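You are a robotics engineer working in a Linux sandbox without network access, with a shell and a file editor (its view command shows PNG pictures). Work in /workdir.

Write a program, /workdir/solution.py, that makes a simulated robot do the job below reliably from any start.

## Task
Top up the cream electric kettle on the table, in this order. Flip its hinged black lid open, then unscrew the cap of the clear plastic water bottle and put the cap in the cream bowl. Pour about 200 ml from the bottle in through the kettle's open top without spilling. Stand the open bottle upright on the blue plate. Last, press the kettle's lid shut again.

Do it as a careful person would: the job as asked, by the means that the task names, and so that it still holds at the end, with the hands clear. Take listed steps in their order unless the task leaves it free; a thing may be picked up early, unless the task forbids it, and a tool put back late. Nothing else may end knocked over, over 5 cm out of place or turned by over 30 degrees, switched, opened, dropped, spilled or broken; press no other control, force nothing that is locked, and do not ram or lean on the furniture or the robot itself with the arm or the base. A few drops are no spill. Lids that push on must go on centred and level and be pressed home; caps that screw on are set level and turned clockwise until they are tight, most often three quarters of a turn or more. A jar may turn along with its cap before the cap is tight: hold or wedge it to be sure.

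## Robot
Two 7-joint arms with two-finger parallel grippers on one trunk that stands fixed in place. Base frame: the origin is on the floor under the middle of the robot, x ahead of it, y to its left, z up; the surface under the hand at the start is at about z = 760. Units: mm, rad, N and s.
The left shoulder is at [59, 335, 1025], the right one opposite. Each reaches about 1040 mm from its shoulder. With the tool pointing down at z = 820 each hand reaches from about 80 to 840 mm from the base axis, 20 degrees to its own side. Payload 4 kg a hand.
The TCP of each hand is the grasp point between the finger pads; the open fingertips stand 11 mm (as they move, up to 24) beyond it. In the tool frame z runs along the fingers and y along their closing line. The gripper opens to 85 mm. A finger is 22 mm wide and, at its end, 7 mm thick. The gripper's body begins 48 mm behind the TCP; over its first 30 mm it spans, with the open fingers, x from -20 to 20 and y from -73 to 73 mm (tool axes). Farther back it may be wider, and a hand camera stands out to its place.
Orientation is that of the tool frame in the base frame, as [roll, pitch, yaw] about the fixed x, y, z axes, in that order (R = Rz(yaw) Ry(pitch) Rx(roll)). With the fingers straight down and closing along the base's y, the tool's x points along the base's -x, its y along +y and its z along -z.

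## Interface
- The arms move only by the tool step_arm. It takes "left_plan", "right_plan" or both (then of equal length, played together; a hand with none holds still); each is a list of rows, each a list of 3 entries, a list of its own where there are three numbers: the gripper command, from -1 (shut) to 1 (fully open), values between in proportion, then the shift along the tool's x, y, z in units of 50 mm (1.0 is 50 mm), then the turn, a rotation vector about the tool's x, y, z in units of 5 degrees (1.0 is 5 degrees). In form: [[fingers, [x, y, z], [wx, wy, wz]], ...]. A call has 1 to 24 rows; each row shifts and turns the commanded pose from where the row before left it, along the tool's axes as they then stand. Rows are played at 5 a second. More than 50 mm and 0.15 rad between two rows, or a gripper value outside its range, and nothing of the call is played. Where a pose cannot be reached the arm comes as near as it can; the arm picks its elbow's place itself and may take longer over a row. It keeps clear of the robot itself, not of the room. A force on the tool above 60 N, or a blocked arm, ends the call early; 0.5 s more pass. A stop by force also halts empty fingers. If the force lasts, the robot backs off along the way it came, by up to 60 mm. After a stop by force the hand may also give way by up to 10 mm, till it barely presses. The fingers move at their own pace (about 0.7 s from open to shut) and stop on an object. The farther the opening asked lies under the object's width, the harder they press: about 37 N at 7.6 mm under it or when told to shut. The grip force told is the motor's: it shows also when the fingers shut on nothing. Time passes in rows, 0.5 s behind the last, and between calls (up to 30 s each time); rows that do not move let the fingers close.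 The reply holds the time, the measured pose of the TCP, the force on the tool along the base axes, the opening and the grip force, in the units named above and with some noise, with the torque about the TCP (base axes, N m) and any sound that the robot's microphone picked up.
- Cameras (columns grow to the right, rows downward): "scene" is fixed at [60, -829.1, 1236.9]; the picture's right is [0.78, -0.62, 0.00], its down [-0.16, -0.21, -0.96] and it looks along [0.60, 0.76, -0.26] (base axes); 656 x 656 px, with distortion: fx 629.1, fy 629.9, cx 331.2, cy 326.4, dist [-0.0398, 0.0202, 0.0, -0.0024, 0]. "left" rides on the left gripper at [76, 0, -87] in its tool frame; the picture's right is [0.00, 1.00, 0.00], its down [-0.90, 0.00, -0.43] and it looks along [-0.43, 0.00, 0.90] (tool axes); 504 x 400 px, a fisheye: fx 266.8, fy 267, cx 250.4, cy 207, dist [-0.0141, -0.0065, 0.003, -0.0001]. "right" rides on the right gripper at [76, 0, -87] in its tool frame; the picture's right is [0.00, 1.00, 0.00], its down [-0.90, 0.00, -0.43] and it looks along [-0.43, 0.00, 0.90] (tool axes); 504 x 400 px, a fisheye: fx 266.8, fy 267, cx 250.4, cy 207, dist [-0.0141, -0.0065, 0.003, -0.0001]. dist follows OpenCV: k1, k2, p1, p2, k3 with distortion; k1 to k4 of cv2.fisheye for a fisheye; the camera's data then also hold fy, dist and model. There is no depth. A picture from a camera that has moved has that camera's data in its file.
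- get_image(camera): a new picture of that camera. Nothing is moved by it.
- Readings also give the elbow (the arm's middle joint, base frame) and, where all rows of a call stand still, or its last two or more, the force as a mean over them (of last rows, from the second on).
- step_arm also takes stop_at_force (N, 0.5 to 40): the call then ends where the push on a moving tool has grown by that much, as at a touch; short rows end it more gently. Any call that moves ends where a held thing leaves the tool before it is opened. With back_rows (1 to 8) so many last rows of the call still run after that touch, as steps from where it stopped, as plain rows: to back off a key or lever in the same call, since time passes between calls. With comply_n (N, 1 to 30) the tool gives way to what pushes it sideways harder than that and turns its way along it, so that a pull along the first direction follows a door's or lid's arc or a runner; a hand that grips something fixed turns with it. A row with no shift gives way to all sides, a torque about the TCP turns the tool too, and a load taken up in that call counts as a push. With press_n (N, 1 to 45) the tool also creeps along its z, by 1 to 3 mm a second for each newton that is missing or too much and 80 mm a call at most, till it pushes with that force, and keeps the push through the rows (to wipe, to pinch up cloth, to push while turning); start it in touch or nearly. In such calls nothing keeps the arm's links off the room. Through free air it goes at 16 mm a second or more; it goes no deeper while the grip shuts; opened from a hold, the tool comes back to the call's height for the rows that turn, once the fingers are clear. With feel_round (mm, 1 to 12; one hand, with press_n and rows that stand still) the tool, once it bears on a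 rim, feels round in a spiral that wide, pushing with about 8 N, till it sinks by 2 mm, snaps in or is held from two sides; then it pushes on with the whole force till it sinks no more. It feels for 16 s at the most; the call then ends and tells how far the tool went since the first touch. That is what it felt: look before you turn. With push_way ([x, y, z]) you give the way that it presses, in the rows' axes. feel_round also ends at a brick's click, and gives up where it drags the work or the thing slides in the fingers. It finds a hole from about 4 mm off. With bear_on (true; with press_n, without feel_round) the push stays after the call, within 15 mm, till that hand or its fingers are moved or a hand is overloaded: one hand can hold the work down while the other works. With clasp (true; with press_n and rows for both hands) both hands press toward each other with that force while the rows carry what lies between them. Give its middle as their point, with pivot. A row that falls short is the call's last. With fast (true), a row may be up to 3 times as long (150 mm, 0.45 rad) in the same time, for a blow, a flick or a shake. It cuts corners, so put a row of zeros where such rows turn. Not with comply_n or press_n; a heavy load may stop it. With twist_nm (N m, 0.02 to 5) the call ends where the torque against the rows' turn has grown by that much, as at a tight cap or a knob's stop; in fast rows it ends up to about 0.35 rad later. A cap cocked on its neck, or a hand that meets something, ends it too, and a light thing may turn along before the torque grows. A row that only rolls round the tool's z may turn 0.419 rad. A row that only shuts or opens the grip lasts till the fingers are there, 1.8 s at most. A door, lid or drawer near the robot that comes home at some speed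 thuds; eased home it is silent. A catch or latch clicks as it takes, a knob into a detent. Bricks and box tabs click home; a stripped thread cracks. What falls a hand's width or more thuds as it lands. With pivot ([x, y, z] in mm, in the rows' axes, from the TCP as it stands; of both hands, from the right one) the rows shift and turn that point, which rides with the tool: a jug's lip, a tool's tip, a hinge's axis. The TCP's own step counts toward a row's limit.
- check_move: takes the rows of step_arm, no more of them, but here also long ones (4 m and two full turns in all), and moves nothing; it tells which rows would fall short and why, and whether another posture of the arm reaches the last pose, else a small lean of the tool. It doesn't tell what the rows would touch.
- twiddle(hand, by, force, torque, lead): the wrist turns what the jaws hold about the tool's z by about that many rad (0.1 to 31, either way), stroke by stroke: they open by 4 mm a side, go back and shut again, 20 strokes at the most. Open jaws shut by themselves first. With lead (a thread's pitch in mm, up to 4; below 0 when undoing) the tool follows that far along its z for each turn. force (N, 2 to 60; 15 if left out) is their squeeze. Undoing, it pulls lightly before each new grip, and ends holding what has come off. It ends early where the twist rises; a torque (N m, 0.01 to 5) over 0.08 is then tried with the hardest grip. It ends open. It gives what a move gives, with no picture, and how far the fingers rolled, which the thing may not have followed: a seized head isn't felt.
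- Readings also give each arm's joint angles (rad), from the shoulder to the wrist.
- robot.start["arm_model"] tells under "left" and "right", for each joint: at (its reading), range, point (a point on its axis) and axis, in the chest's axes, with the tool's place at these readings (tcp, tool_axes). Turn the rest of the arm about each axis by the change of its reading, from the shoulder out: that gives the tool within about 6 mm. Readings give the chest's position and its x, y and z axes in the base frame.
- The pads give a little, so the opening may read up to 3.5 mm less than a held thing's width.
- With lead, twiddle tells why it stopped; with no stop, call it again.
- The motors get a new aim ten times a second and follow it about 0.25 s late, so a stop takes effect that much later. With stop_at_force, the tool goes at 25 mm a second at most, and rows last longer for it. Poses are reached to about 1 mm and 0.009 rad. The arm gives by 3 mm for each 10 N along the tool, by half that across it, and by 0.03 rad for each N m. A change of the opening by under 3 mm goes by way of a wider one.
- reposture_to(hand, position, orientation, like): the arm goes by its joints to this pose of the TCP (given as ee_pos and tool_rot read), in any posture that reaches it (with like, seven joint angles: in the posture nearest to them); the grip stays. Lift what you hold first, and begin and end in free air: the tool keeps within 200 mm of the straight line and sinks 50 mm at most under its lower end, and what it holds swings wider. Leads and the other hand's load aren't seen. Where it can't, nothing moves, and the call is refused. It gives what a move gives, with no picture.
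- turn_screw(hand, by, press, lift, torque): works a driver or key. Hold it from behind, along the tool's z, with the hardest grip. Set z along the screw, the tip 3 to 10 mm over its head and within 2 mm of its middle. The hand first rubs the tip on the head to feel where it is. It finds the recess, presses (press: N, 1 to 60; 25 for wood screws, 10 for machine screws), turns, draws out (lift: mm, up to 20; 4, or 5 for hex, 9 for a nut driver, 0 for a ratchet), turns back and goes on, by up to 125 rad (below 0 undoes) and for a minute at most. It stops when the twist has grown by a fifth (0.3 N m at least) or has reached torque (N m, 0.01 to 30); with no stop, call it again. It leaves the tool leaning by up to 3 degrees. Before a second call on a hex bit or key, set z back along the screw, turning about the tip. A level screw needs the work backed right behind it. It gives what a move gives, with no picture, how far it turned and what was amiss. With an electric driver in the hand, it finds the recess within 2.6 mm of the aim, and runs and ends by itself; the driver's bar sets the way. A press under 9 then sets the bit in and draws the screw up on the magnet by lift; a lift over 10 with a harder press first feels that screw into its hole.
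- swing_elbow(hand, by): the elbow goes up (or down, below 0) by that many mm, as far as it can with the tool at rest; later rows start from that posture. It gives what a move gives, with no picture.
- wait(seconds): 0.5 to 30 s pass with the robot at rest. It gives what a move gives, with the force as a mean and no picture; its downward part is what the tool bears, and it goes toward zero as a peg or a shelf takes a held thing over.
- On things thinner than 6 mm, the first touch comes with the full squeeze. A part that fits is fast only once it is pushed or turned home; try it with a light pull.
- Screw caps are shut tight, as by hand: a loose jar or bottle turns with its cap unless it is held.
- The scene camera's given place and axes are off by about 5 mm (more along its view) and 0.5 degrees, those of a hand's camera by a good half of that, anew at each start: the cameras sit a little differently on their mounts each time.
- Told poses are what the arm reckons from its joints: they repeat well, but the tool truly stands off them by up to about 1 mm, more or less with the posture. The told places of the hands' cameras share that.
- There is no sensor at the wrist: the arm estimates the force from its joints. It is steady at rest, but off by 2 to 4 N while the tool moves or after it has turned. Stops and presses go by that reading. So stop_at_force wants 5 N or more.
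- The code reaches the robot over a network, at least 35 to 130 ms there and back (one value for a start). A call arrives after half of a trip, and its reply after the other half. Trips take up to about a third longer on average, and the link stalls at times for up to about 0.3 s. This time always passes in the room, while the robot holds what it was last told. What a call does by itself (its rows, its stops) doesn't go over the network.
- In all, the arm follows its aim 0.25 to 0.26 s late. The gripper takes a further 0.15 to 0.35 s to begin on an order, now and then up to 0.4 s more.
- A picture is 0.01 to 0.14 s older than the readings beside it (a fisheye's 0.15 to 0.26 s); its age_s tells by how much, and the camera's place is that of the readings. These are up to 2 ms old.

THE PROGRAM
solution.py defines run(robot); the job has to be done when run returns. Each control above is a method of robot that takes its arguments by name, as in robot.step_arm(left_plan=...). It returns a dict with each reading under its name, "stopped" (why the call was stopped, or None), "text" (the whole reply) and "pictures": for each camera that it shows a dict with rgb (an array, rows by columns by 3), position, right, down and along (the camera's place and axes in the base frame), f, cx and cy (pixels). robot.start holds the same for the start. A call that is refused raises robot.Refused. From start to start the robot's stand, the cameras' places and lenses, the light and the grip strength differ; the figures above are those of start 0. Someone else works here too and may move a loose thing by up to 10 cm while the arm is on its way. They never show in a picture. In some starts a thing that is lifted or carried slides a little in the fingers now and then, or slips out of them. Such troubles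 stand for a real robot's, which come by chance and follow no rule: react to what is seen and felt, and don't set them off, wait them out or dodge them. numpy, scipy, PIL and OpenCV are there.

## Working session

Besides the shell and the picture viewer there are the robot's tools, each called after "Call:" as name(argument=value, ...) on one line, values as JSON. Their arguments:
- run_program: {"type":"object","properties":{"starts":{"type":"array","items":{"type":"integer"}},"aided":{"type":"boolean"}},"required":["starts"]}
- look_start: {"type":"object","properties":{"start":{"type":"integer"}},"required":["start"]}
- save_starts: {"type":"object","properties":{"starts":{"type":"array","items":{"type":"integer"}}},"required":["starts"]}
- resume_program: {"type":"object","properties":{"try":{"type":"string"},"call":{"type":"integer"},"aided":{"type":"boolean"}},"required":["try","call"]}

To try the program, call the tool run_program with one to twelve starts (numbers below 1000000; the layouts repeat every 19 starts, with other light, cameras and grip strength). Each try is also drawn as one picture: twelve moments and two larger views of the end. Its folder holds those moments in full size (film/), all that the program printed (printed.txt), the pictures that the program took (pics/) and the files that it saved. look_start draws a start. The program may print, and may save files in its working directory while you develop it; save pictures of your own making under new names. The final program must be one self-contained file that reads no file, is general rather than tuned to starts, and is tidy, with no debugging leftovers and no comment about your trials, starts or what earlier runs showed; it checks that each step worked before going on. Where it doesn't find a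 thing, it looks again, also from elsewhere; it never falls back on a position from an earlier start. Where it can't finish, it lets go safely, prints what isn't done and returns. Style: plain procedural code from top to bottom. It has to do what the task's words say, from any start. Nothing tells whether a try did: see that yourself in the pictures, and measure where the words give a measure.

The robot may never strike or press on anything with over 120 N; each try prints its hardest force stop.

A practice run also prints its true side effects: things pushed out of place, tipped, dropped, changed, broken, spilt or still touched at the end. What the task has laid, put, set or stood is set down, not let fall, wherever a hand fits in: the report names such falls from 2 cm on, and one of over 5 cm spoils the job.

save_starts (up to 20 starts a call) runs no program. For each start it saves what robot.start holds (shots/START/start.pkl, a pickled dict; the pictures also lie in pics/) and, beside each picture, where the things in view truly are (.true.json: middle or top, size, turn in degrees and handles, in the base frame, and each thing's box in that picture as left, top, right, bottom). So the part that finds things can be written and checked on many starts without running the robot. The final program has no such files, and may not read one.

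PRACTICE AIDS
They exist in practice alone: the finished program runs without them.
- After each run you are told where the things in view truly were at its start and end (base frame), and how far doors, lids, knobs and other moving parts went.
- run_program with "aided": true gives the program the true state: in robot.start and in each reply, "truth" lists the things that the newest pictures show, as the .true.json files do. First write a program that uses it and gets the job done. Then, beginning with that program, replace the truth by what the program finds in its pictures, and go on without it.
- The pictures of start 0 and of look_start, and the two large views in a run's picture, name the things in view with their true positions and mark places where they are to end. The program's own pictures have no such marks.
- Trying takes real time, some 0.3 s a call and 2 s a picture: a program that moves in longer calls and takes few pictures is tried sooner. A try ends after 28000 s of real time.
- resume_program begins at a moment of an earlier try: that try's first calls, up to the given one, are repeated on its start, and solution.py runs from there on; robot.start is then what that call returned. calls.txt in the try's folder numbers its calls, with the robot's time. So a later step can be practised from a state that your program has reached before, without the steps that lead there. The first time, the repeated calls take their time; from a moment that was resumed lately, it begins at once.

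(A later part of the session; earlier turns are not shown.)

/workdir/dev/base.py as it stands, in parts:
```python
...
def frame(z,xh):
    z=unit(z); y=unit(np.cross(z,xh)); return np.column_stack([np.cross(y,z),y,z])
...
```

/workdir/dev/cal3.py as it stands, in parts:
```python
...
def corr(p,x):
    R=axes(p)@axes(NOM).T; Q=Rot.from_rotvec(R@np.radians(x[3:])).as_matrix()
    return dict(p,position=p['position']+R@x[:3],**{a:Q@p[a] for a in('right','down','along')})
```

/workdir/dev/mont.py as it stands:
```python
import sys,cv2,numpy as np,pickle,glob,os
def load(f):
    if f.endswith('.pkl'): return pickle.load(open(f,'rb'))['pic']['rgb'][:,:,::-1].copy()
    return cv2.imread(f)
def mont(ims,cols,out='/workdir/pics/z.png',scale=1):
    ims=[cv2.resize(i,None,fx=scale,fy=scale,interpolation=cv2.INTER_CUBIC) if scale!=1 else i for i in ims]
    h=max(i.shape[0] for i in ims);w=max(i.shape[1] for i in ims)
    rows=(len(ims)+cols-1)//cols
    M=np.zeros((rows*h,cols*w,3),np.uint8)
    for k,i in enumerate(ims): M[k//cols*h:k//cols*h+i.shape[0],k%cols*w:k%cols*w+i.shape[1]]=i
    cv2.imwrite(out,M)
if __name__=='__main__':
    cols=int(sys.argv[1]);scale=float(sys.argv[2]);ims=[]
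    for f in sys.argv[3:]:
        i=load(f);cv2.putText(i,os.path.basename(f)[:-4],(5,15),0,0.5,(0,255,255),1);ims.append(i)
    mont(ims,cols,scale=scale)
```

View /workdir/pics/z.png

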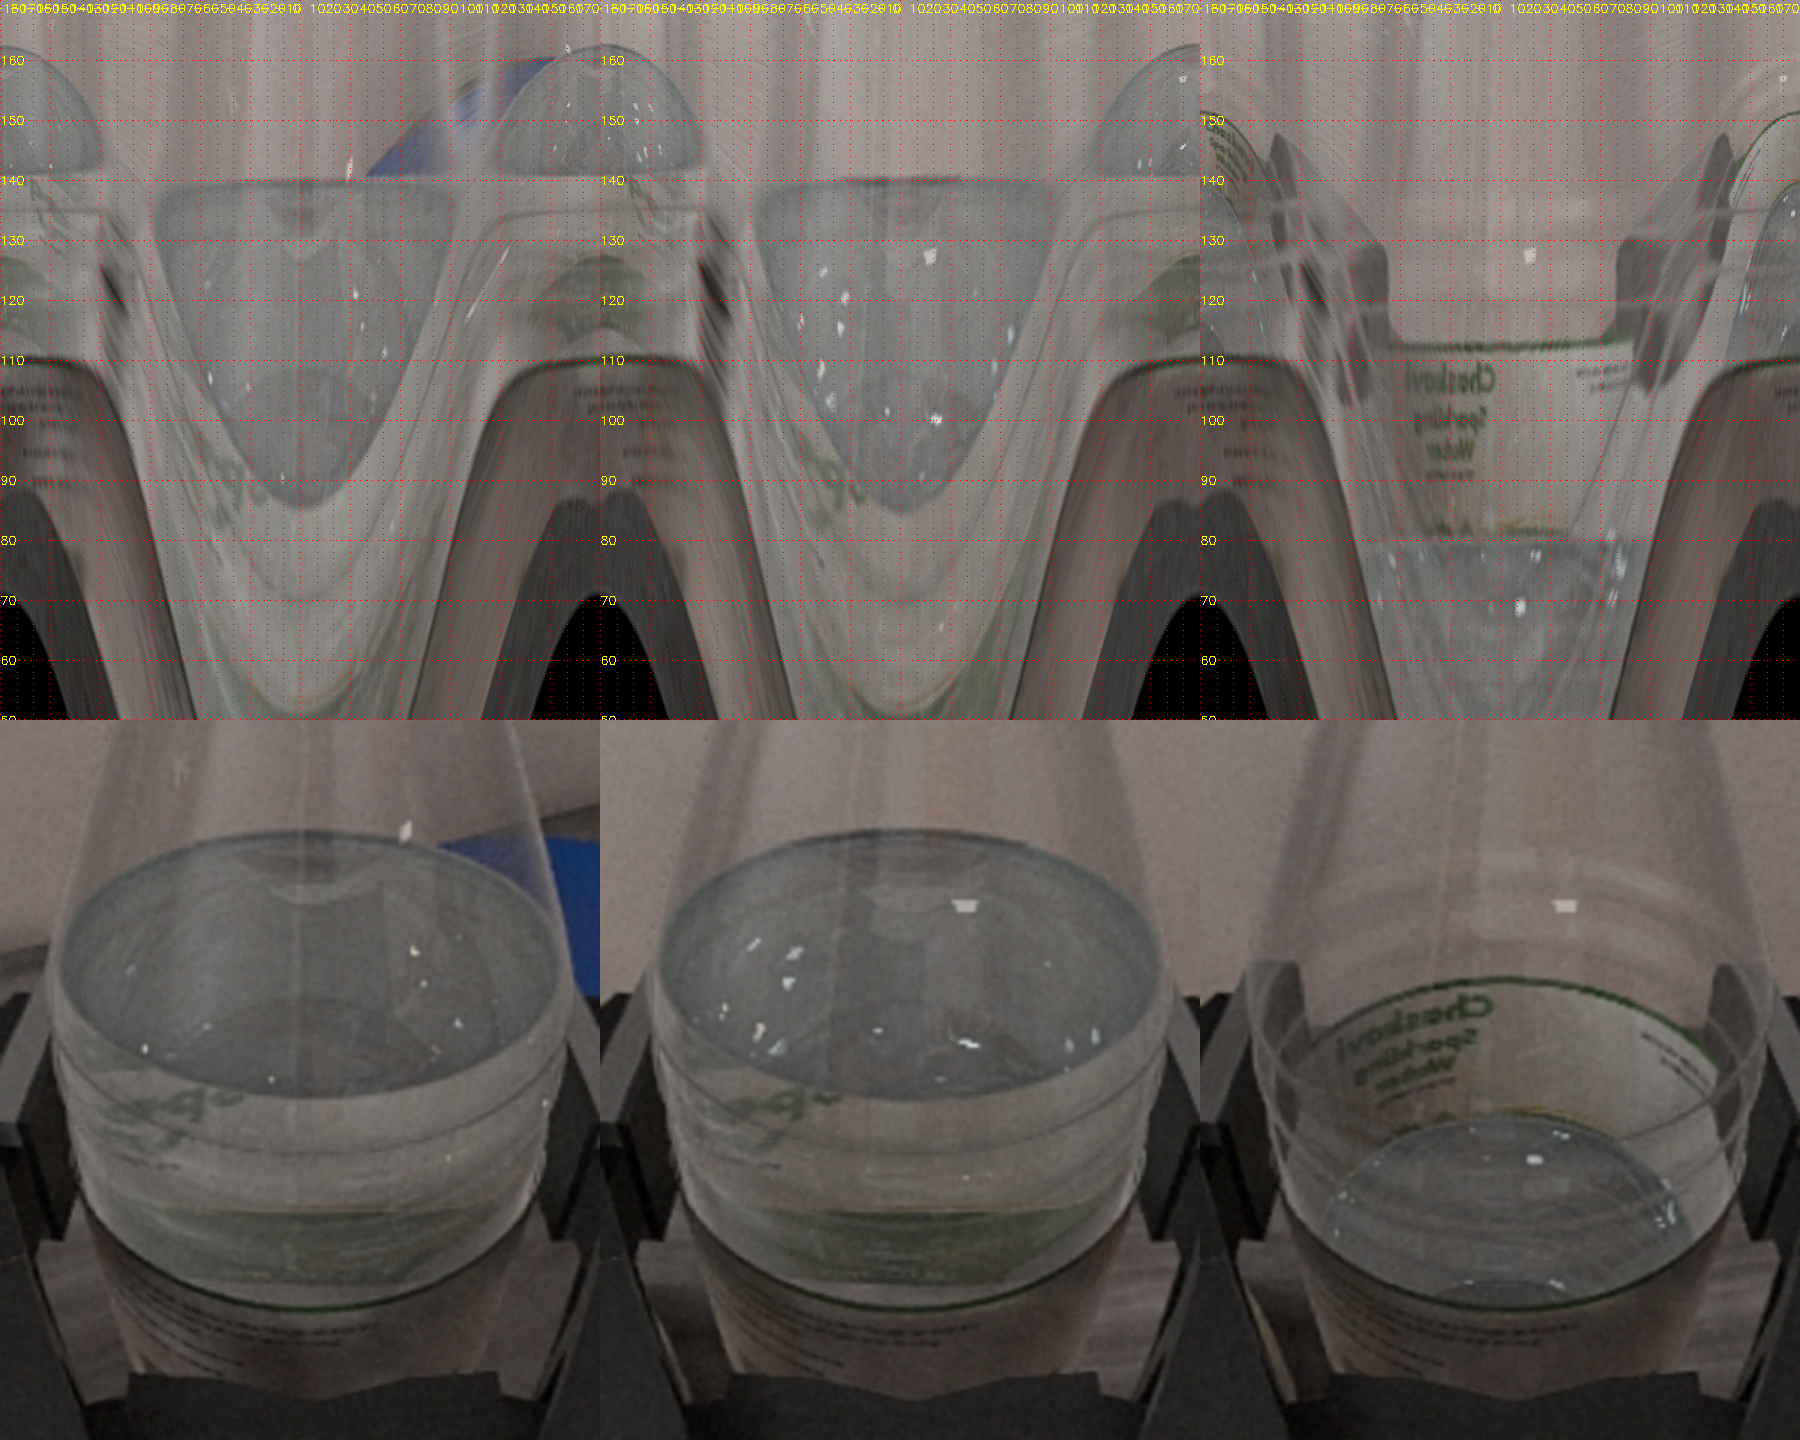

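```bash
cd /workdir; cat > dev/flow.py <<'EOF'
import numpy as np
from scipy.optimize import brentq
PZ=[0,4,10,125,133,140,150,170,190,195,213];PR=[24,29,31.4,31.4,31,29.8,27,20,12.5,10.8,10.8]
z=np.arange(0.5,213,1.0); r=np.interp(z,PZ,PR)
def vol(level): return np.sum(np.pi*r**2*np.clip(level-z+0.5,0,1))/1000
def kept(t,head=0):
    t=np.radians(t); u=np.clip((-10.8+((213-z)*np.cos(t)+head)/np.sin(t))/r,-1,1)
    return np.sum(r**2*(np.arccos(-u)+u*np.sqrt(1-u*u)))/1000
def Q(h,t,cd):
    if h<=0: return 0
    s=np.linspace(0,min(h/np.sin(np.radians(t)),21.6),40); w=2*np.sqrt(np.clip(s*(21.6-s),0,None))
    return cd*np.trapezoid(w*np.sqrt(2*9810*np.clip(h-s*np.sin(np.radians(t)),0,None)),s)/1000
def sim(T,A,V,cd,dt=0.05):
    out=[]
    for t in np.arange(0,T[-1],dt):
        a=np.interp(t,T,A); h=brentq(lambda h:kept(a,h)-V,-200,60); q=Q(h,a,cd); V-=q*dt; out.append((t,a,h,q,V))
    return np.array(out)
if __name__=='__main__':
    print(vol(213),vol(140.5),vol(79),vol(140.5)-vol(79))
    print([(t,round(kept(t))) for t in range(72,93,1)])
    T=[0];A=[74]
    for a in [76,78,80,82,84,85,86]: T+=[T[-1]+0.4,T[-1]+12.8];A+=[a,a]
    T+=[T[-1]+1.2];A+=[68]
    for cd in (0.3,0.6,1.0):
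        print(cd,sim(T,A,vol(140.5),cd)[-1])
        for f,hold in[(88,5),(89,5),(90,3),(91,2),(90,2)]:
            o=sim([0,3.6,3.6+hold,3.6+hold+1.2],[73,f,f,72],vol(140.5),cd); print('   ',f,hold,'poured %.0f maxQ %.0f maxh %.1f'%(vol(140.5)-o[-1,4],o[:,3].max(),o[:,2].max()))
EOF
python3 dev/flow.py
```

```text
512.9825119156415 428.43368703415246 239.77606669725427 188.6576203368982
[(72, 462), (73, 455), (74, 447), (75, 438), (76, 428), (77, 416), (78, 401), (79, 384), (80, 365), (81, 345), (82, 323), (83, 300), (84, 277), (85, 254), (86, 230), (87, 206), (88, 183), (89, 160), (90, 138), (91, 116), (92, 95)]
0.3 [ 90.75        68.75       -35.81089636   0.         259.91205098]
    88 5 poured 148 maxQ 38 maxh 18.3
    89 5 poured 167 maxQ 43 maxh 19.8
    90 3 poured 155 maxQ 47 maxh 21.3
    91 2 poured 148 maxQ 51 maxh 22.7
    90 2 poured 133 maxQ 47 maxh 21.3
0.6 [ 90.75        68.75       -37.25832579   0.         248.37217215]
    88 5 poured 187 maxQ 59 maxh 15.6
    89 5 poured 209 maxQ 66 maxh 16.7
    90 3 poured 206 maxQ 73 maxh 17.8
    91 2 poured 206 maxQ 80 maxh 18.8
    90 2 poured 186 maxQ 73 maxh 17.8
1.0 [ 90.75        68.75       -37.98207239   0.         242.5810368 ]
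    88 5 poured 208 maxQ 74 maxh 13.3
    89 5 poured 230 maxQ 82 maxh 14.1
    90 3 poured 236 maxQ 90 maxh 14.8
    91 2 poured 241 maxQ 98 maxh 15.6
    90 2 poured 220 maxQ 90 maxh 14.8
```

```bash
cd /workdir; cat > dev/sol.py <<'EOF'
"""Top up the kettle from the water bottle.

The left hand works the kettle's lid and holds, pours and stands the bottle.
The right hand unscrews the cap, lays it in the bowl and then keeps watch.
Lengths are in mm, angles in degrees, volumes in ml, all in the base frame.
"""
from types import SimpleNamespace

import cv2
import numpy as np
from scipy.ndimage import map_coordinates, maximum_filter
from scipy.optimize import brentq, least_squares
from scipy.spatial.transform import Rotation

X, Y, Z = np.eye(3)
TABLE = 760.0
POUR_ML = 200.0

# The kettle, measured from the middle of its foot; "back" is toward its handle.
RIM_HEIGHT, RIM_RADIUS, SPOUT_REACH = 196.0, 55.0, 74.0
HINGE_BACK, HINGE_HEIGHT = 62.0, 199.0
LID_RADIUS, LID_LENGTH, LID_OPEN = 58.0, 105.0, 82.0
KNOB_OUT, KNOB_UP, KNOB_WIDTH = 75.0, 23.0, 24.0

# The bottle: its inner radius over the height, its cap and the yellow ring under the cap.
PROFILE_HEIGHT = [0, 4, 10, 125, 133, 140, 150, 170, 190, 195, 213]
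PROFILE_RADIUS = [24, 29, 31.4, 31.4, 31, 29.8, 27, 20, 12.5, 10.8, 10.8]
BOTTLE_HEIGHT, BOTTLE_WIDTH, HOLD_HEIGHT = 213.0, 64.0, 118.0
CAP_RADIUS, CAP_HEIGHT, CAP_TOP = 16.0, 13.0, 216.0
RING_FOOT, RING_TOP = 197.5, 202.5

BOWL_RADIUS, BOWL_HEIGHT, BOWL_FLOOR = 75.0, 67.0, 8.0
PLATE_RADIUS, PLATE_HEIGHT, PLATE_FLOOR = 99.0, 19.0, 9.0

# The robot.
SHOULDER = {"left": np.array([59.0, 335.0, 1025.0]), "right": np.array([59.0, -335.0, 1025.0])}
LEAST_HEADING = {"left": -150.0, "right": -150.0}
WRIST_BEHIND, WRIST_REACH = 310.0, 712.0
TRAVEL_HEIGHT = TABLE + 370
CAMERA_PLACE = np.array([76.3, 0.0, -86.4])
CAMERA_AXES = np.array([[0, -0.90283, -0.43], [1, 0, 0], [0, -0.43, 0.90283]])
FINGERTIP_ROW, LENS_RADIUS = 243, 282
# Edges of one half of the open gripper as its own camera sees them, in the tool frame.
GRIPPER_EDGES = np.array([
    [[9.5, 41.0, 7.4], [-3.4, 40.7, 6.8]], [[-10.3, 42.5, 5.9], [-8.8, 41.9, -23.6]],
    [[19.2, 29.6, -49.0], [18.2, 22.4, -57.4]], [[12.1, 21.6, -56.0], [12.3, 18.5, -53.4]],
    [[13.4, 14.4, -50.1], [13.4, 8.9, -50.1]], [[13.4, 7.3, -50.2], [13.5, 2.2, -51.6]],
    [[20.2, 31.2, -64.5], [19.9, 37.2, -57.5]], [[-9.1, 60.1, -44.2], [-8.8, 58.3, -57.1]],
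    [[14.8, 68.1, -64.7], [14.5, 70.9, -45.1]], [[14.7, 70.6, -39.5], [14.7, 67.6, -36.6]],
    [[15.7, 65.3, -37.0], [15.5, 61.4, -37.9]], [[10.5, 62.9, -35.3], [10.5, 58.5, -33.7]],
    [[8.5, 55.1, -20.5], [9.2, 54.4, -8.2]]])

# The mouth's way during the pour: tilt, distance short of the kettle's middle, height over its rim.
POUR_TILT = [0, 30, 55, 72, 90]
POUR_SHORT = [150, 92, 28, 26, 26]
POUR_OVER = [35, 72, 80, 55, 36]
POUR_LAG_ML = 35.0


class Trouble(Exception):
    """A step that can't be finished."""


# ---------------------------------------------------------------- geometry

def turn(axis, degrees):
    return Rotation.from_rotvec(np.radians(degrees) * np.asarray(axis)).as_matrix()


def unit(vector):
    return vector / np.linalg.norm(vector, axis=-1, keepdims=True)


def toward(heading):
    return turn(Z, heading) @ X


def bearing(vector):
    return np.degrees(np.arctan2(vector[1], vector[0]))


def apart(a, b):
    return float(np.linalg.norm((a - b)[:2]))


def at_height(point, z):
    return np.array([point[0], point[1], z])


def off_line(point, a, b):
    """Level distance of a point from the stretch a to b."""
    share = np.clip((point - a)[:2] @ (b - a)[:2] / (apart(a, b) ** 2 + 1e-9), 0, 1)
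    return apart(point, a + share * (b - a))


def tool_axes(heading, pitch):
    """The tool pointing along a heading with its camera on top, then pitched down."""
    return turn(Z, heading) @ turn(Y, pitch) @ np.column_stack([Z, -Y, X])


def heading_and_pitch(hand, axes):
    heading = (bearing(axes[:, 1]) + 90 - LEAST_HEADING[hand]) % 360 + LEAST_HEADING[hand]
    return np.array([heading, np.degrees(np.arctan2(axes[:, 0] @ toward(heading), axes[2, 0])) % 360])


def wrist_distance(hand, position, axes):
    return np.linalg.norm(position - WRIST_BEHIND * axes[:, 2] - SHOULDER[hand])


def leaned(hand, position, axes):
    """The axes, leaned toward the shoulder just as far as the arm needs to reach the position."""
    hinge = unit(np.cross(position - SHOULDER[hand], Z))
    for lean in range(0, 40, 2):
        if wrist_distance(hand, position, turn(hinge, lean) @ axes) < WRIST_REACH:
            break
    return turn(hinge, lean) @ axes


def circle(centre, radius, axes=np.eye(3), count=48):
    angle = np.linspace(0, 2 * np.pi, count, endpoint=False)
    return centre + radius * (np.outer(np.cos(angle), axes[:, 0]) + np.outer(np.sin(angle), axes[:, 1]))


def kettle_foot(kettle):
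    return at_height(kettle, TABLE)


def lid_frame(kettle, angle):
    """The hinge and the lid's axes (back, across, up) of a kettle given as x, y, handle's heading."""
    hinge = at_height(kettle, TABLE + HINGE_HEIGHT) + HINGE_BACK * toward(kettle[2])
    return hinge, turn(Z, kettle[2]) @ turn(Y, angle)


def knob_pose(kettle, angle, standoff):
    """The tool's pose square to the lid, so far from the middle of its knob."""
    hinge, axes = lid_frame(kettle, angle)
    return hinge + axes @ [-KNOB_OUT, 0, KNOB_UP + standoff], tool_axes(kettle[2], 90 + angle)


# ---------------------------------------------------------------- water in the bottle

def bottle_slices():
    height = np.arange(0.5, BOTTLE_HEIGHT)
    return height, np.interp(height, PROFILE_HEIGHT, PROFILE_RADIUS)


def volume_upright(level):
    height, radius = bottle_slices()
    return np.sum(np.pi * radius ** 2 * np.clip(level - height + 0.5, 0, 1)) / 1000


def volume_kept(tilt):
    """What stays under the lip of the tilted bottle."""
    height, radius = bottle_slices()
    surface = (BOTTLE_HEIGHT - height) / np.tan(np.radians(tilt)) - PROFILE_RADIUS[-1]
    wet = np.clip(surface / radius, -1, 1)
    return np.sum(radius ** 2 * (np.arccos(-wet) + wet * np.sqrt(1 - wet ** 2))) / 1000


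def tilt_keeping(volume):
    return brentq(lambda tilt: volume_kept(tilt) - np.clip(volume, 30, 490), 45, 110)


# ---------------------------------------------------------------- pictures

def project(view, points):
    """Pixels of points in a hand camera's fisheye picture."""
    local = (points - view.position) @ view.axes
    aside = np.hypot(local[..., 0], local[..., 1]) + 1e-9
    angle = np.arctan2(aside, local[..., 2])
    bent = angle * (1 + sum(k * angle ** (2 * i + 2) for i, k in enumerate(view.dist)))
    return view.centre + view.focal * local[..., :2] * (bent / aside)[..., None]


def ray(view, pixel):
    flat = (np.asarray(pixel, float) - view.centre) / view.focal
    straight = cv2.fisheye.undistortPoints(flat.reshape(1, 1, 2), np.eye(3), view.dist)
    return view.axes @ unit(np.append(straight.ravel(), 1))


def in_sight(view, pixels):
    """Which pixels lie within the picture and clear of the hand's own fingers."""
    column, row = pixels[..., 0], pixels[..., 1]
    return ((column > 3) & (column < view.rgb.shape[1] - 4) & (row > 3) & (row < FINGERTIP_ROW)
            & (np.linalg.norm(pixels - view.centre, axis=-1) < LENS_RADIUS))


def sample(image, pixels):
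    return map_coordinates(image, [pixels[..., 1], pixels[..., 0]], order=1, mode="nearest")


def make_view(picture, mount):
    """A picture with its colour cast taken out and its camera's place put right by the mount's error."""
    rgb = cv2.GaussianBlur(picture["rgb"].astype(np.float32), (0, 0), 0.8)
    lit = rgb[:FINGERTIP_ROW][rgb[:FINGERTIP_ROW].mean(2) > 40]
    if len(lit):
        rgb = rgb / np.median(lit / lit.mean(1, keepdims=True), axis=0)
    tool = np.column_stack([picture["right"], picture["down"], picture["along"]]) @ CAMERA_AXES.T
    return SimpleNamespace(
        rgb=rgb, position=picture["position"] + tool @ mount[:3], axes=tool @ turn(mount[3:], 1) @ CAMERA_AXES,
        centre=np.array([picture["cx"], picture["cy"]]), focal=np.array([picture["f"], picture["fy"]]),
        dist=np.asarray(picture["dist"], float))


def darkness(view):
    return -np.log(view.rgb.max(2) + 8)


def yellowness(view):
    return (view.rgb[..., :2].min(2) - view.rgb[..., 2]) / (view.rgb[..., 0] + 20)


def blueness(view):
    return (view.rgb[..., 2] - view.rgb[..., 0]) / (view.rgb[..., 2] + 20)


def loop_edges(view, loops):
    """Pixels and outward normals along closed outlines."""
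    pixels, normals = [], []
    for loop in loops:
        points = project(view, loop)
        along = unit(np.roll(points, -1, 0) - np.roll(points, 1, 0))
        normal = along[:, ::-1] * [1, -1]
        pixels.append(points)
        normals.append(normal * np.sign(np.sum(normal * (points - points.mean(0)))))
    return np.concatenate(pixels), np.concatenate(normals)


def fit_edges(image, edges, guess, spread, reaches, contrast, usable):
    """Fit a model's outline to where the image falls off outward.

    edges(values) gives the outline's pixels and normals. Returns the values, the share of the
    usable outline that lies on an edge, and the share of the outline that is usable.
    """
    values = np.array(guess, float)
    for reach in reaches:
        pixels, normals = edges(values)
        steps = np.arange(-reach - 1, reach + 1.1, 0.5)
        profile = sample(image, pixels[:, None] + normals[:, None] * steps[:, None])
        fall, steps = profile[:, :-4] - profile[:, 4:], steps[2:-2]
        near_best = np.abs(steps - steps[fall.argmax(1)][:, None]) <= 1.5
        weight = np.clip(fall - 0.7 * fall.max(1, keepdims=True), 0, None) * near_best + 1e-9
        found = pixels + normals * (weight @ steps / weight.sum(1))[:, None]
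        seen = usable(pixels)
        good = seen & (fall.max(1) > contrast)

        def misses(trial):
            return np.r_[np.sum((edges(trial)[0] - found) * normals, 1) * good / 0.7, (trial - guess) / spread]

        values = least_squares(misses, values, loss="cauchy", f_scale=max(1.5, reach / 4)).x
    on_edge = good & (np.abs(misses(values)[:len(good)]) < 2.2)
    return values, on_edge.sum() / max(seen.sum(), 1), seen.mean()


def find_mount(picture):
    """How a hand camera sits on its mount, from where it sees its own open gripper."""
    view = make_view(picture, np.zeros(6))
    ends = np.concatenate([GRIPPER_EDGES, (GRIPPER_EDGES * [1, -1, 1])[:, ::-1]])
    along = np.repeat(ends[:, 1] - ends[:, 0], 6, axis=0)
    points = np.repeat(ends[:, 0], 6, axis=0) + along * np.tile(np.linspace(0, 1, 6), len(ends))[:, None]

    def edges(mount):
        view.position, view.axes = CAMERA_PLACE + mount[:3], turn(mount[3:], 1) @ CAMERA_AXES
        pixels = project(view, points)
        return pixels, unit(project(view, points + 0.01 * along) - pixels)[:, ::-1] * [-1, 1]

    mount, share, _ = fit_edges(darkness(view), edges, np.zeros(6), np.repeat([2.5, 0.3], 3), (22, 14, 7, 3, 2),
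                                0.1, lambda pixels: pixels[:, 1] < view.rgb.shape[0] - 2)
    return mount if share > 0.65 else None


def round_candidates(view, image, radius, z, contrast):
    """The likeliest middles of a level disc of that radius and height that stands out in the image."""
    step, count = 2.0, 32
    xs, ys = np.meshgrid(np.arange(200, 980, step), np.arange(-700, 700, step))
    pixels = project(view, np.stack([xs, ys, np.full_like(xs, z)], -1))
    flat = np.where(in_sight(view, pixels), sample(image, pixels), np.nan)
    score = np.zeros_like(flat)
    for way in circle(np.zeros(3), 1 / step, count=count)[:, 1::-1]:
        inside, outside = (np.roll(flat, -np.round(way * r).astype(int), (0, 1)) for r in (radius - 6, radius + 6))
        score += np.nan_to_num(np.clip((inside - outside) / contrast, -0.5, 1)) / count
    score = cv2.GaussianBlur(score, (0, 0), 1.5)
    peaks = np.argwhere((score == maximum_filter(score, 21)) & (score > 0.3))
    peaks = sorted(map(tuple, peaks), key=lambda peak: -score[peak])[:3]
    return [np.array([xs[peak], ys[peak], z]) for peak in peaks]


def find_dish(view, image, radius, height, contrast):
    """The middle of the foot of a round dish whose colour stands out in the image, or None."""
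    best, best_share = None, 0.6
    for guess in round_candidates(view, image, radius, TABLE + height, 2 * contrast):
        place, share, seen = fit_edges(
            image, lambda xy: loop_edges(view, [circle(at_height(xy, TABLE + height), radius)]),
            guess[:2], 20, (6, 3), contrast / 2, lambda pixels: in_sight(view, pixels))
        inner = project(view, circle(at_height(place, TABLE + height), 0.85 * radius))
        filled = np.mean(sample(image, inner)[in_sight(view, inner)] > contrast) if seen > 0.55 else 0
        if filled > 0.7 and share > best_share:
            best, best_share = at_height(place, TABLE), share
    return best


def find_bowl(view):
    return find_dish(view, np.minimum(yellowness(view), 0.3), BOWL_RADIUS, BOWL_HEIGHT, 0.05)


def find_plate(view):
    return find_dish(view, np.maximum(blueness(view), 0), PLATE_RADIUS, PLATE_HEIGHT, 0.15)


def kettle_loops(kettle, angle):
    """Outlines of the kettle's dark parts: the lid, and the handle or else the open top."""
    hinge, axes = lid_frame(kettle, angle)
    lid = circle(np.array([-HINGE_BACK, 0, 1]), LID_RADIUS)
    lid[:, 0] = np.maximum(lid[:, 0], -LID_LENGTH)
    if angle < 10:
        back = np.linspace(72, 108, 8)
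        other = np.column_stack([np.r_[back, back[::-1]], np.repeat([-12, 12], 8), np.full(16, RIM_HEIGHT - 28)])
    else:
        other = circle(RIM_HEIGHT * Z, RIM_RADIUS)
        spout = other[:, 0] < -0.82 * RIM_RADIUS
        other[spout, 0] = np.interp(np.abs(other[spout, 1]), [0, 8, 32], [-SPOUT_REACH, 3 - SPOUT_REACH, -45])
    return [hinge + lid @ axes.T, kettle_foot(kettle) + other @ turn(Z, kettle[2]).T]


def fit_kettle(view, guess, angle, parts=slice(None), spread=(10, 10, 8)):
    """The kettle near a guess, with its lid at that angle, and how well its outline fits."""
    kettle, share, seen = fit_edges(
        darkness(view), lambda trial: loop_edges(view, kettle_loops(trial, angle)[parts]),
        guess, np.array(spread), (9, 5, 2), 0.1, lambda pixels: in_sight(view, pixels))
    return kettle, share if seen > 0.55 else 0


def find_kettle(view, angle):
    """The kettle with its lid at that angle, as x, y and the heading of its handle, or None."""
    dark = darkness(view)

    def standing_out(kettle):
        pixels, normals = loop_edges(view, kettle_loops(kettle, angle))
        fall = sample(dark, pixels - 4 * normals) - sample(dark, pixels + 4 * normals)
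        return np.sum(np.clip(fall, -0.2, 0.6) * in_sight(view, pixels))

    best, best_share = None, 0.55
    for middle in round_candidates(view, dark, RIM_RADIUS + 1, TABLE + RIM_HEIGHT + 2, 0.5):
        guess = max((at_height(middle, heading) for heading in range(-90, 270, 4)), key=standing_out)
        kettle, share = fit_kettle(view, guess, angle)
        if share > best_share:
            best, best_share = kettle, share
    return best


def yellow_patches(view):
    """Middle pixel and outline of each patch of the cap's yellow, the largest first."""
    mask = cv2.morphologyEx((yellowness(view) > 0.36).astype(np.uint8), cv2.MORPH_CLOSE, np.ones((7, 7)))
    hulls = [cv2.convexHull(contour) for contour in cv2.findContours(mask, cv2.RETR_EXTERNAL, cv2.CHAIN_APPROX_NONE)[0]]
    patches = []
    for hull in sorted(hulls, key=cv2.contourArea, reverse=True)[:4]:
        moments = cv2.moments(hull)
        if moments["m00"] > 30:
            patches.append((np.array([moments["m10"], moments["m01"]]) / moments["m00"], hull[:, 0]))
    return patches


def fit_yellow(view, middle, height, spread, axes=np.eye(3)):
    """The middle of the cap or its ring near a guess, and how well its outline fits."""
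    rims = np.concatenate([circle(axes[:, 2] * side * height / 2, CAP_RADIUS, axes) for side in (-1, 1)])
    pixels = project(view, middle + rims).astype(np.float32)
    corners = cv2.convexHull(pixels, returnPoints=False).ravel()
    corners = np.append(corners, corners[0])
    length = np.r_[0, np.cumsum(np.linalg.norm(np.diff(pixels[corners], axis=0), axis=1))]
    stops = np.linspace(0, length[-1], 64, endpoint=False)
    loop = np.column_stack([np.interp(stops, length, rims[corners, i]) for i in range(3)])
    middle, share, seen = fit_edges(
        view.rgb[..., :2].min(2) - view.rgb[..., 2], lambda trial: loop_edges(view, [trial + loop]),
        middle, np.array(spread), (6, 3, 2), 6, lambda pixels: in_sight(view, pixels))
    return middle, share if seen > 0.6 else 0


def place_by_width(view, pixel, hull):
    """Where a patch lies if it is as wide as the cap."""
    left, right = (ray(view, [column, pixel[1]]) for column in (hull[:, 0].min() - 0.5, hull[:, 0].max() + 0.5))
    return view.position + ray(view, pixel) * 2 * CAP_RADIUS / np.linalg.norm(left - right)


def find_yellow(view, z, height, slack):
    """Middles of cap-sized yellow things, that high, which lie at about the level z."""
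    found = []
    for pixel, hull in yellow_patches(view):
        guess, way = place_by_width(view, pixel, hull), ray(view, pixel)
        if abs(guess[2] - z) > slack + 0.25 * abs(view.position[2] - z):
            continue
        if way[2] < -0.3:
            guess = view.position + way * (z - view.position[2]) / way[2]
        middle, share = fit_yellow(view, at_height(guess, z), height, (15, 15, 0.5))
        if share > 0.5:
            found.append(middle)
    return found


def find_bottle(view):
    """The middle of the foot of the capped bottle, or None."""
    found = find_yellow(view, TABLE + (RING_FOOT + CAP_TOP) / 2, CAP_TOP - RING_FOOT, 10)
    return at_height(found[0], TABLE) if found else None


def find_held_bottle(view, position, axes):
    """The foot and the axes (across, across, up) of the open bottle in the hand, from its ring; or None."""
    upright = axes[:, [1, 2, 0]]
    expected = position + axes[:, 0] * ((RING_FOOT + RING_TOP) / 2 - HOLD_HEIGHT)
    for pixel, hull in yellow_patches(view):
        guess = place_by_width(view, pixel, hull)
        if np.linalg.norm(guess - expected) < 45:
            ring, share = fit_yellow(view, guess, RING_TOP - RING_FOOT, (10, 10, 10), upright)
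            if share > 0.4:
                return ring
    return None


def water_level(view, foot, up):
    """The height of the water in the upright bottle, from where its far wall turns bluish; or None."""
    away = unit(np.cross(up, np.cross(foot - view.position, up)))
    height, angle = np.meshgrid(np.arange(175, 45, -0.5), np.radians(np.arange(-30, 31, 3)), indexing="ij")
    radius = np.interp(height, PROFILE_HEIGHT, PROFILE_RADIUS)[..., None]
    wall = (foot + height[..., None] * up
            + radius * (np.cos(angle)[..., None] * away + np.sin(angle)[..., None] * np.cross(up, away)))
    tint = np.median(sample(np.clip(blueness(view), -0.1, 0.15), project(view, wall)), axis=1)
    span = 14
    rise = [np.mean(tint[i:i + span]) - np.median(tint[i - span:i]) for i in range(span, len(tint) - span)]
    best = int(np.argmax(rise))
    return height[best + span, 0] if rise[best] > 0.02 else None
EOF
cat > dev/t1.py <<'EOF'
import sys,time; sys.path.insert(0,'/workdir/dev')
from sol import *; import pickle
from mont import mont
np.set_printoptions(precision=1,suppress=True,linewidth=200)
def L(f): return pickle.load(open(f,'rb'))
s=L('shots/0/start.pkl'); M={h:find_mount(s['pictures'][h]) for h in('left','right')}; print(M)
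import glob
for f in sorted(glob.glob('runs/00[356]_start0/[lr]_*.pkl')):
    d=L(f); h='left' if '/l_' in f else 'right'; v=make_view(d['pic'],M[h]); t=time.time()
    o=dict(k0=find_kettle(v,0),k82=find_kettle(v,82),bowl=find_bowl(v),plate=find_plate(v),bottle=find_bottle(v))
    if h=='left' and '006' in f:
        p=np.array(d['r']['left_ee_pos']);R=Rotation.from_euler('xyz',d['r']['left_tool_rot']).as_matrix()
        r=find_held_bottle(v,p,R); o['ring']=None if r is None else R.T@(r-p)
        if R[2,0]>0.99: o['lev']=water_level(v,p-114.5*R[:,0],R[:,0])
    print(f[5:],{k:x for k,x in o.items() if x is not None},'%.1fs'%(time.time()-t))
EOF
python3 dev/t1.py 2>&1 | sed 's/array//g'
```

```text
{'left': ([-3.1, -1.3,  5.5,  0. ,  0.1, -0.4]), 'right': ([ 0.7, -0.3, -0.1, -0.1,  0. , -0.4])}
003_start0/l_k110.pkl {'k0': ([620. , 130.8,  89.8])} 1.7s
003_start0/l_k14.pkl {'k0': ([620.1, 131.4,  90. ])} 0.9s
003_start0/l_k50.pkl {'k0': ([619.8, 130.8,  89.8])} 0.9s
003_start0/l_kg.pkl {'k0': ([620.5, 131. ,  90. ])} 0.9s
003_start0/l_open.pkl {} 1.2s
003_start0/l_open2.pkl {} 1.2s
003_start0/l_over.pkl {'k0': ([619.3, 130.3,  86. ]), 'bowl': ([ 491.5, -310.7,  760. ]), 'plate': ([ 713.8, -337.1,  760. ]), 'bottle': ([ 591.6, -123.8,  760. ])} 1.6s
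003_start0/r_over.pkl {'bowl': ([ 489.9, -304.5,  760. ]), 'plate': ([ 707.9, -332.4,  760. ]), 'bottle': ([ 596.7, -113.9,  760. ])} 1.3s
005_start0/l_b0.pkl {'bowl': ([ 493.1, -305.8,  760. ]), 'plate': ([ 710.9, -331.9,  760. ]), 'bottle': ([ 595.5, -123. ,  760. ])} 0.9s
005_start0/l_b1.pkl {'bowl': ([ 495.1, -308.5,  760. ]), 'plate': ([ 710.4, -331.6,  760. ]), 'bottle': ([ 606.5, -128.9,  760. ])} 0.8s
005_start0/l_b2.pkl {} 0.9s
005_start0/l_b3.pkl {} 0.8s
005_start0/l_c5.pkl {} 0.8s
005_start0/l_c6.pkl {} 0.7s
005_start0/r_c0.pkl {'bowl': ([ 490.1, -304.6,  760. ]), 'plate': ([ 708.4, -331.5,  760. ]), 'bottle': ([ 593.3, -120.4,  760. ])} 1.0s
005_start0/r_c1.pkl {'bottle': ([ 589.9, -123.5,  760. ])} 1.3s
005_start0/r_c2.pkl {'bowl': ([ 490.6, -304.3,  760. ]), 'plate': ([ 711.6, -329.8,  760. ]), 'bottle': ([ 587.2, -120. ,  760. ])} 1.3s
005_start0/r_c3.pkl {'bottle': ([ 590.2, -118.2,  760. ])} 1.7s
005_start0/r_c5.pkl {} 0.7s
005_start0/r_c6.pkl {'bowl': ([ 490.3, -304.4,  760. ])} 1.5s
006_start0/l_g.pkl {'ring': ([102.7,  -0.5,  81.2]), 'lev': np.float64(139.5)} 1.0s
006_start0/l_t0.pkl {'ring': ([85.6,  0.4,  4.8]), 'lev': np.float64(140.0)} 1.3s
006_start0/l_t60.pkl {'ring': ([104. ,  -0. ,  86.9])} 1.3s
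006_start0/l_t68.pkl {'ring': ([85.3,  0.4,  6.5])} 1.2s
006_start0/l_t72.pkl {'ring': ([103.2,  -1.9,  85.1])} 1.1s
006_start0/l_t74.pkl {'ring': ([85.8,  0.8,  8.7])} 1.2s
006_start0/l_t76.pkl {'ring': ([86.6,  1.6, 11.4])} 1.8s
006_start0/l_t78.pkl {'ring': ([102.6,  -1.2,  82.7])} 1.3s
006_start0/l_t80.pkl {'ring': ([102.7,  -0.6,  82.8])} 1.3s
006_start0/l_t82.pkl {'ring': ([102. ,  -0.4,  81.5])} 1.3s
006_start0/l_t84.pkl {'ring': ([101.8,   0. ,  81.1])} 1.2s
006_start0/l_t85.pkl {'ring': ([86.4,  0.6, 10.3])} 1.3s
006_start0/l_t86.pkl {'ring': ([102.6,   0.6,  82.4])} 1.5s
006_start0/l_t86b.pkl {'ring': ([102.4,   0.9,  81.9])} 1.3s
006_start0/l_u0.pkl {'ring': ([85.6,  0.6,  3.5]), 'lev': np.float64(79.5)} 1.3s
006_start0/l_u68.pkl {'ring': ([103.2,  -0.8,  85.8])} 1.6s
006_start0/l_up.pkl {'ring': ([85.5,  0.3,  4.5]), 'lev': np.float64(140.0)} 1.0s
006_start0/r_bowl.pkl {} 1.0s
006_start0/r_bowl2.pkl {} 0.6s
006_start0/r_bowl3.pkl {'bowl': ([ 490.3, -302.5,  760. ])} 0.7s
006_start0/r_t0.pkl {'k0': ([617. , 105.4, 180.9]), 'k82': ([620.9, 127.8,  90.4])} 1.5s
006_start0/r_t60.pkl {'k0': ([685.4, 651.6, -11.6])} 1.6s
006_start0/r_t86.pkl {} 1.4s
006_start0/r_u0.pkl {'k0': ([617.3, 102.5, 227.8]), 'k82': ([620.2, 126.7,  90.4])} 2.3s
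006_start0/r_up.pkl {'bowl': ([ 490.3, -304.6,  760. ]), 'plate': ([ 708.5, -331.6,  760. ])} 1.4s
```

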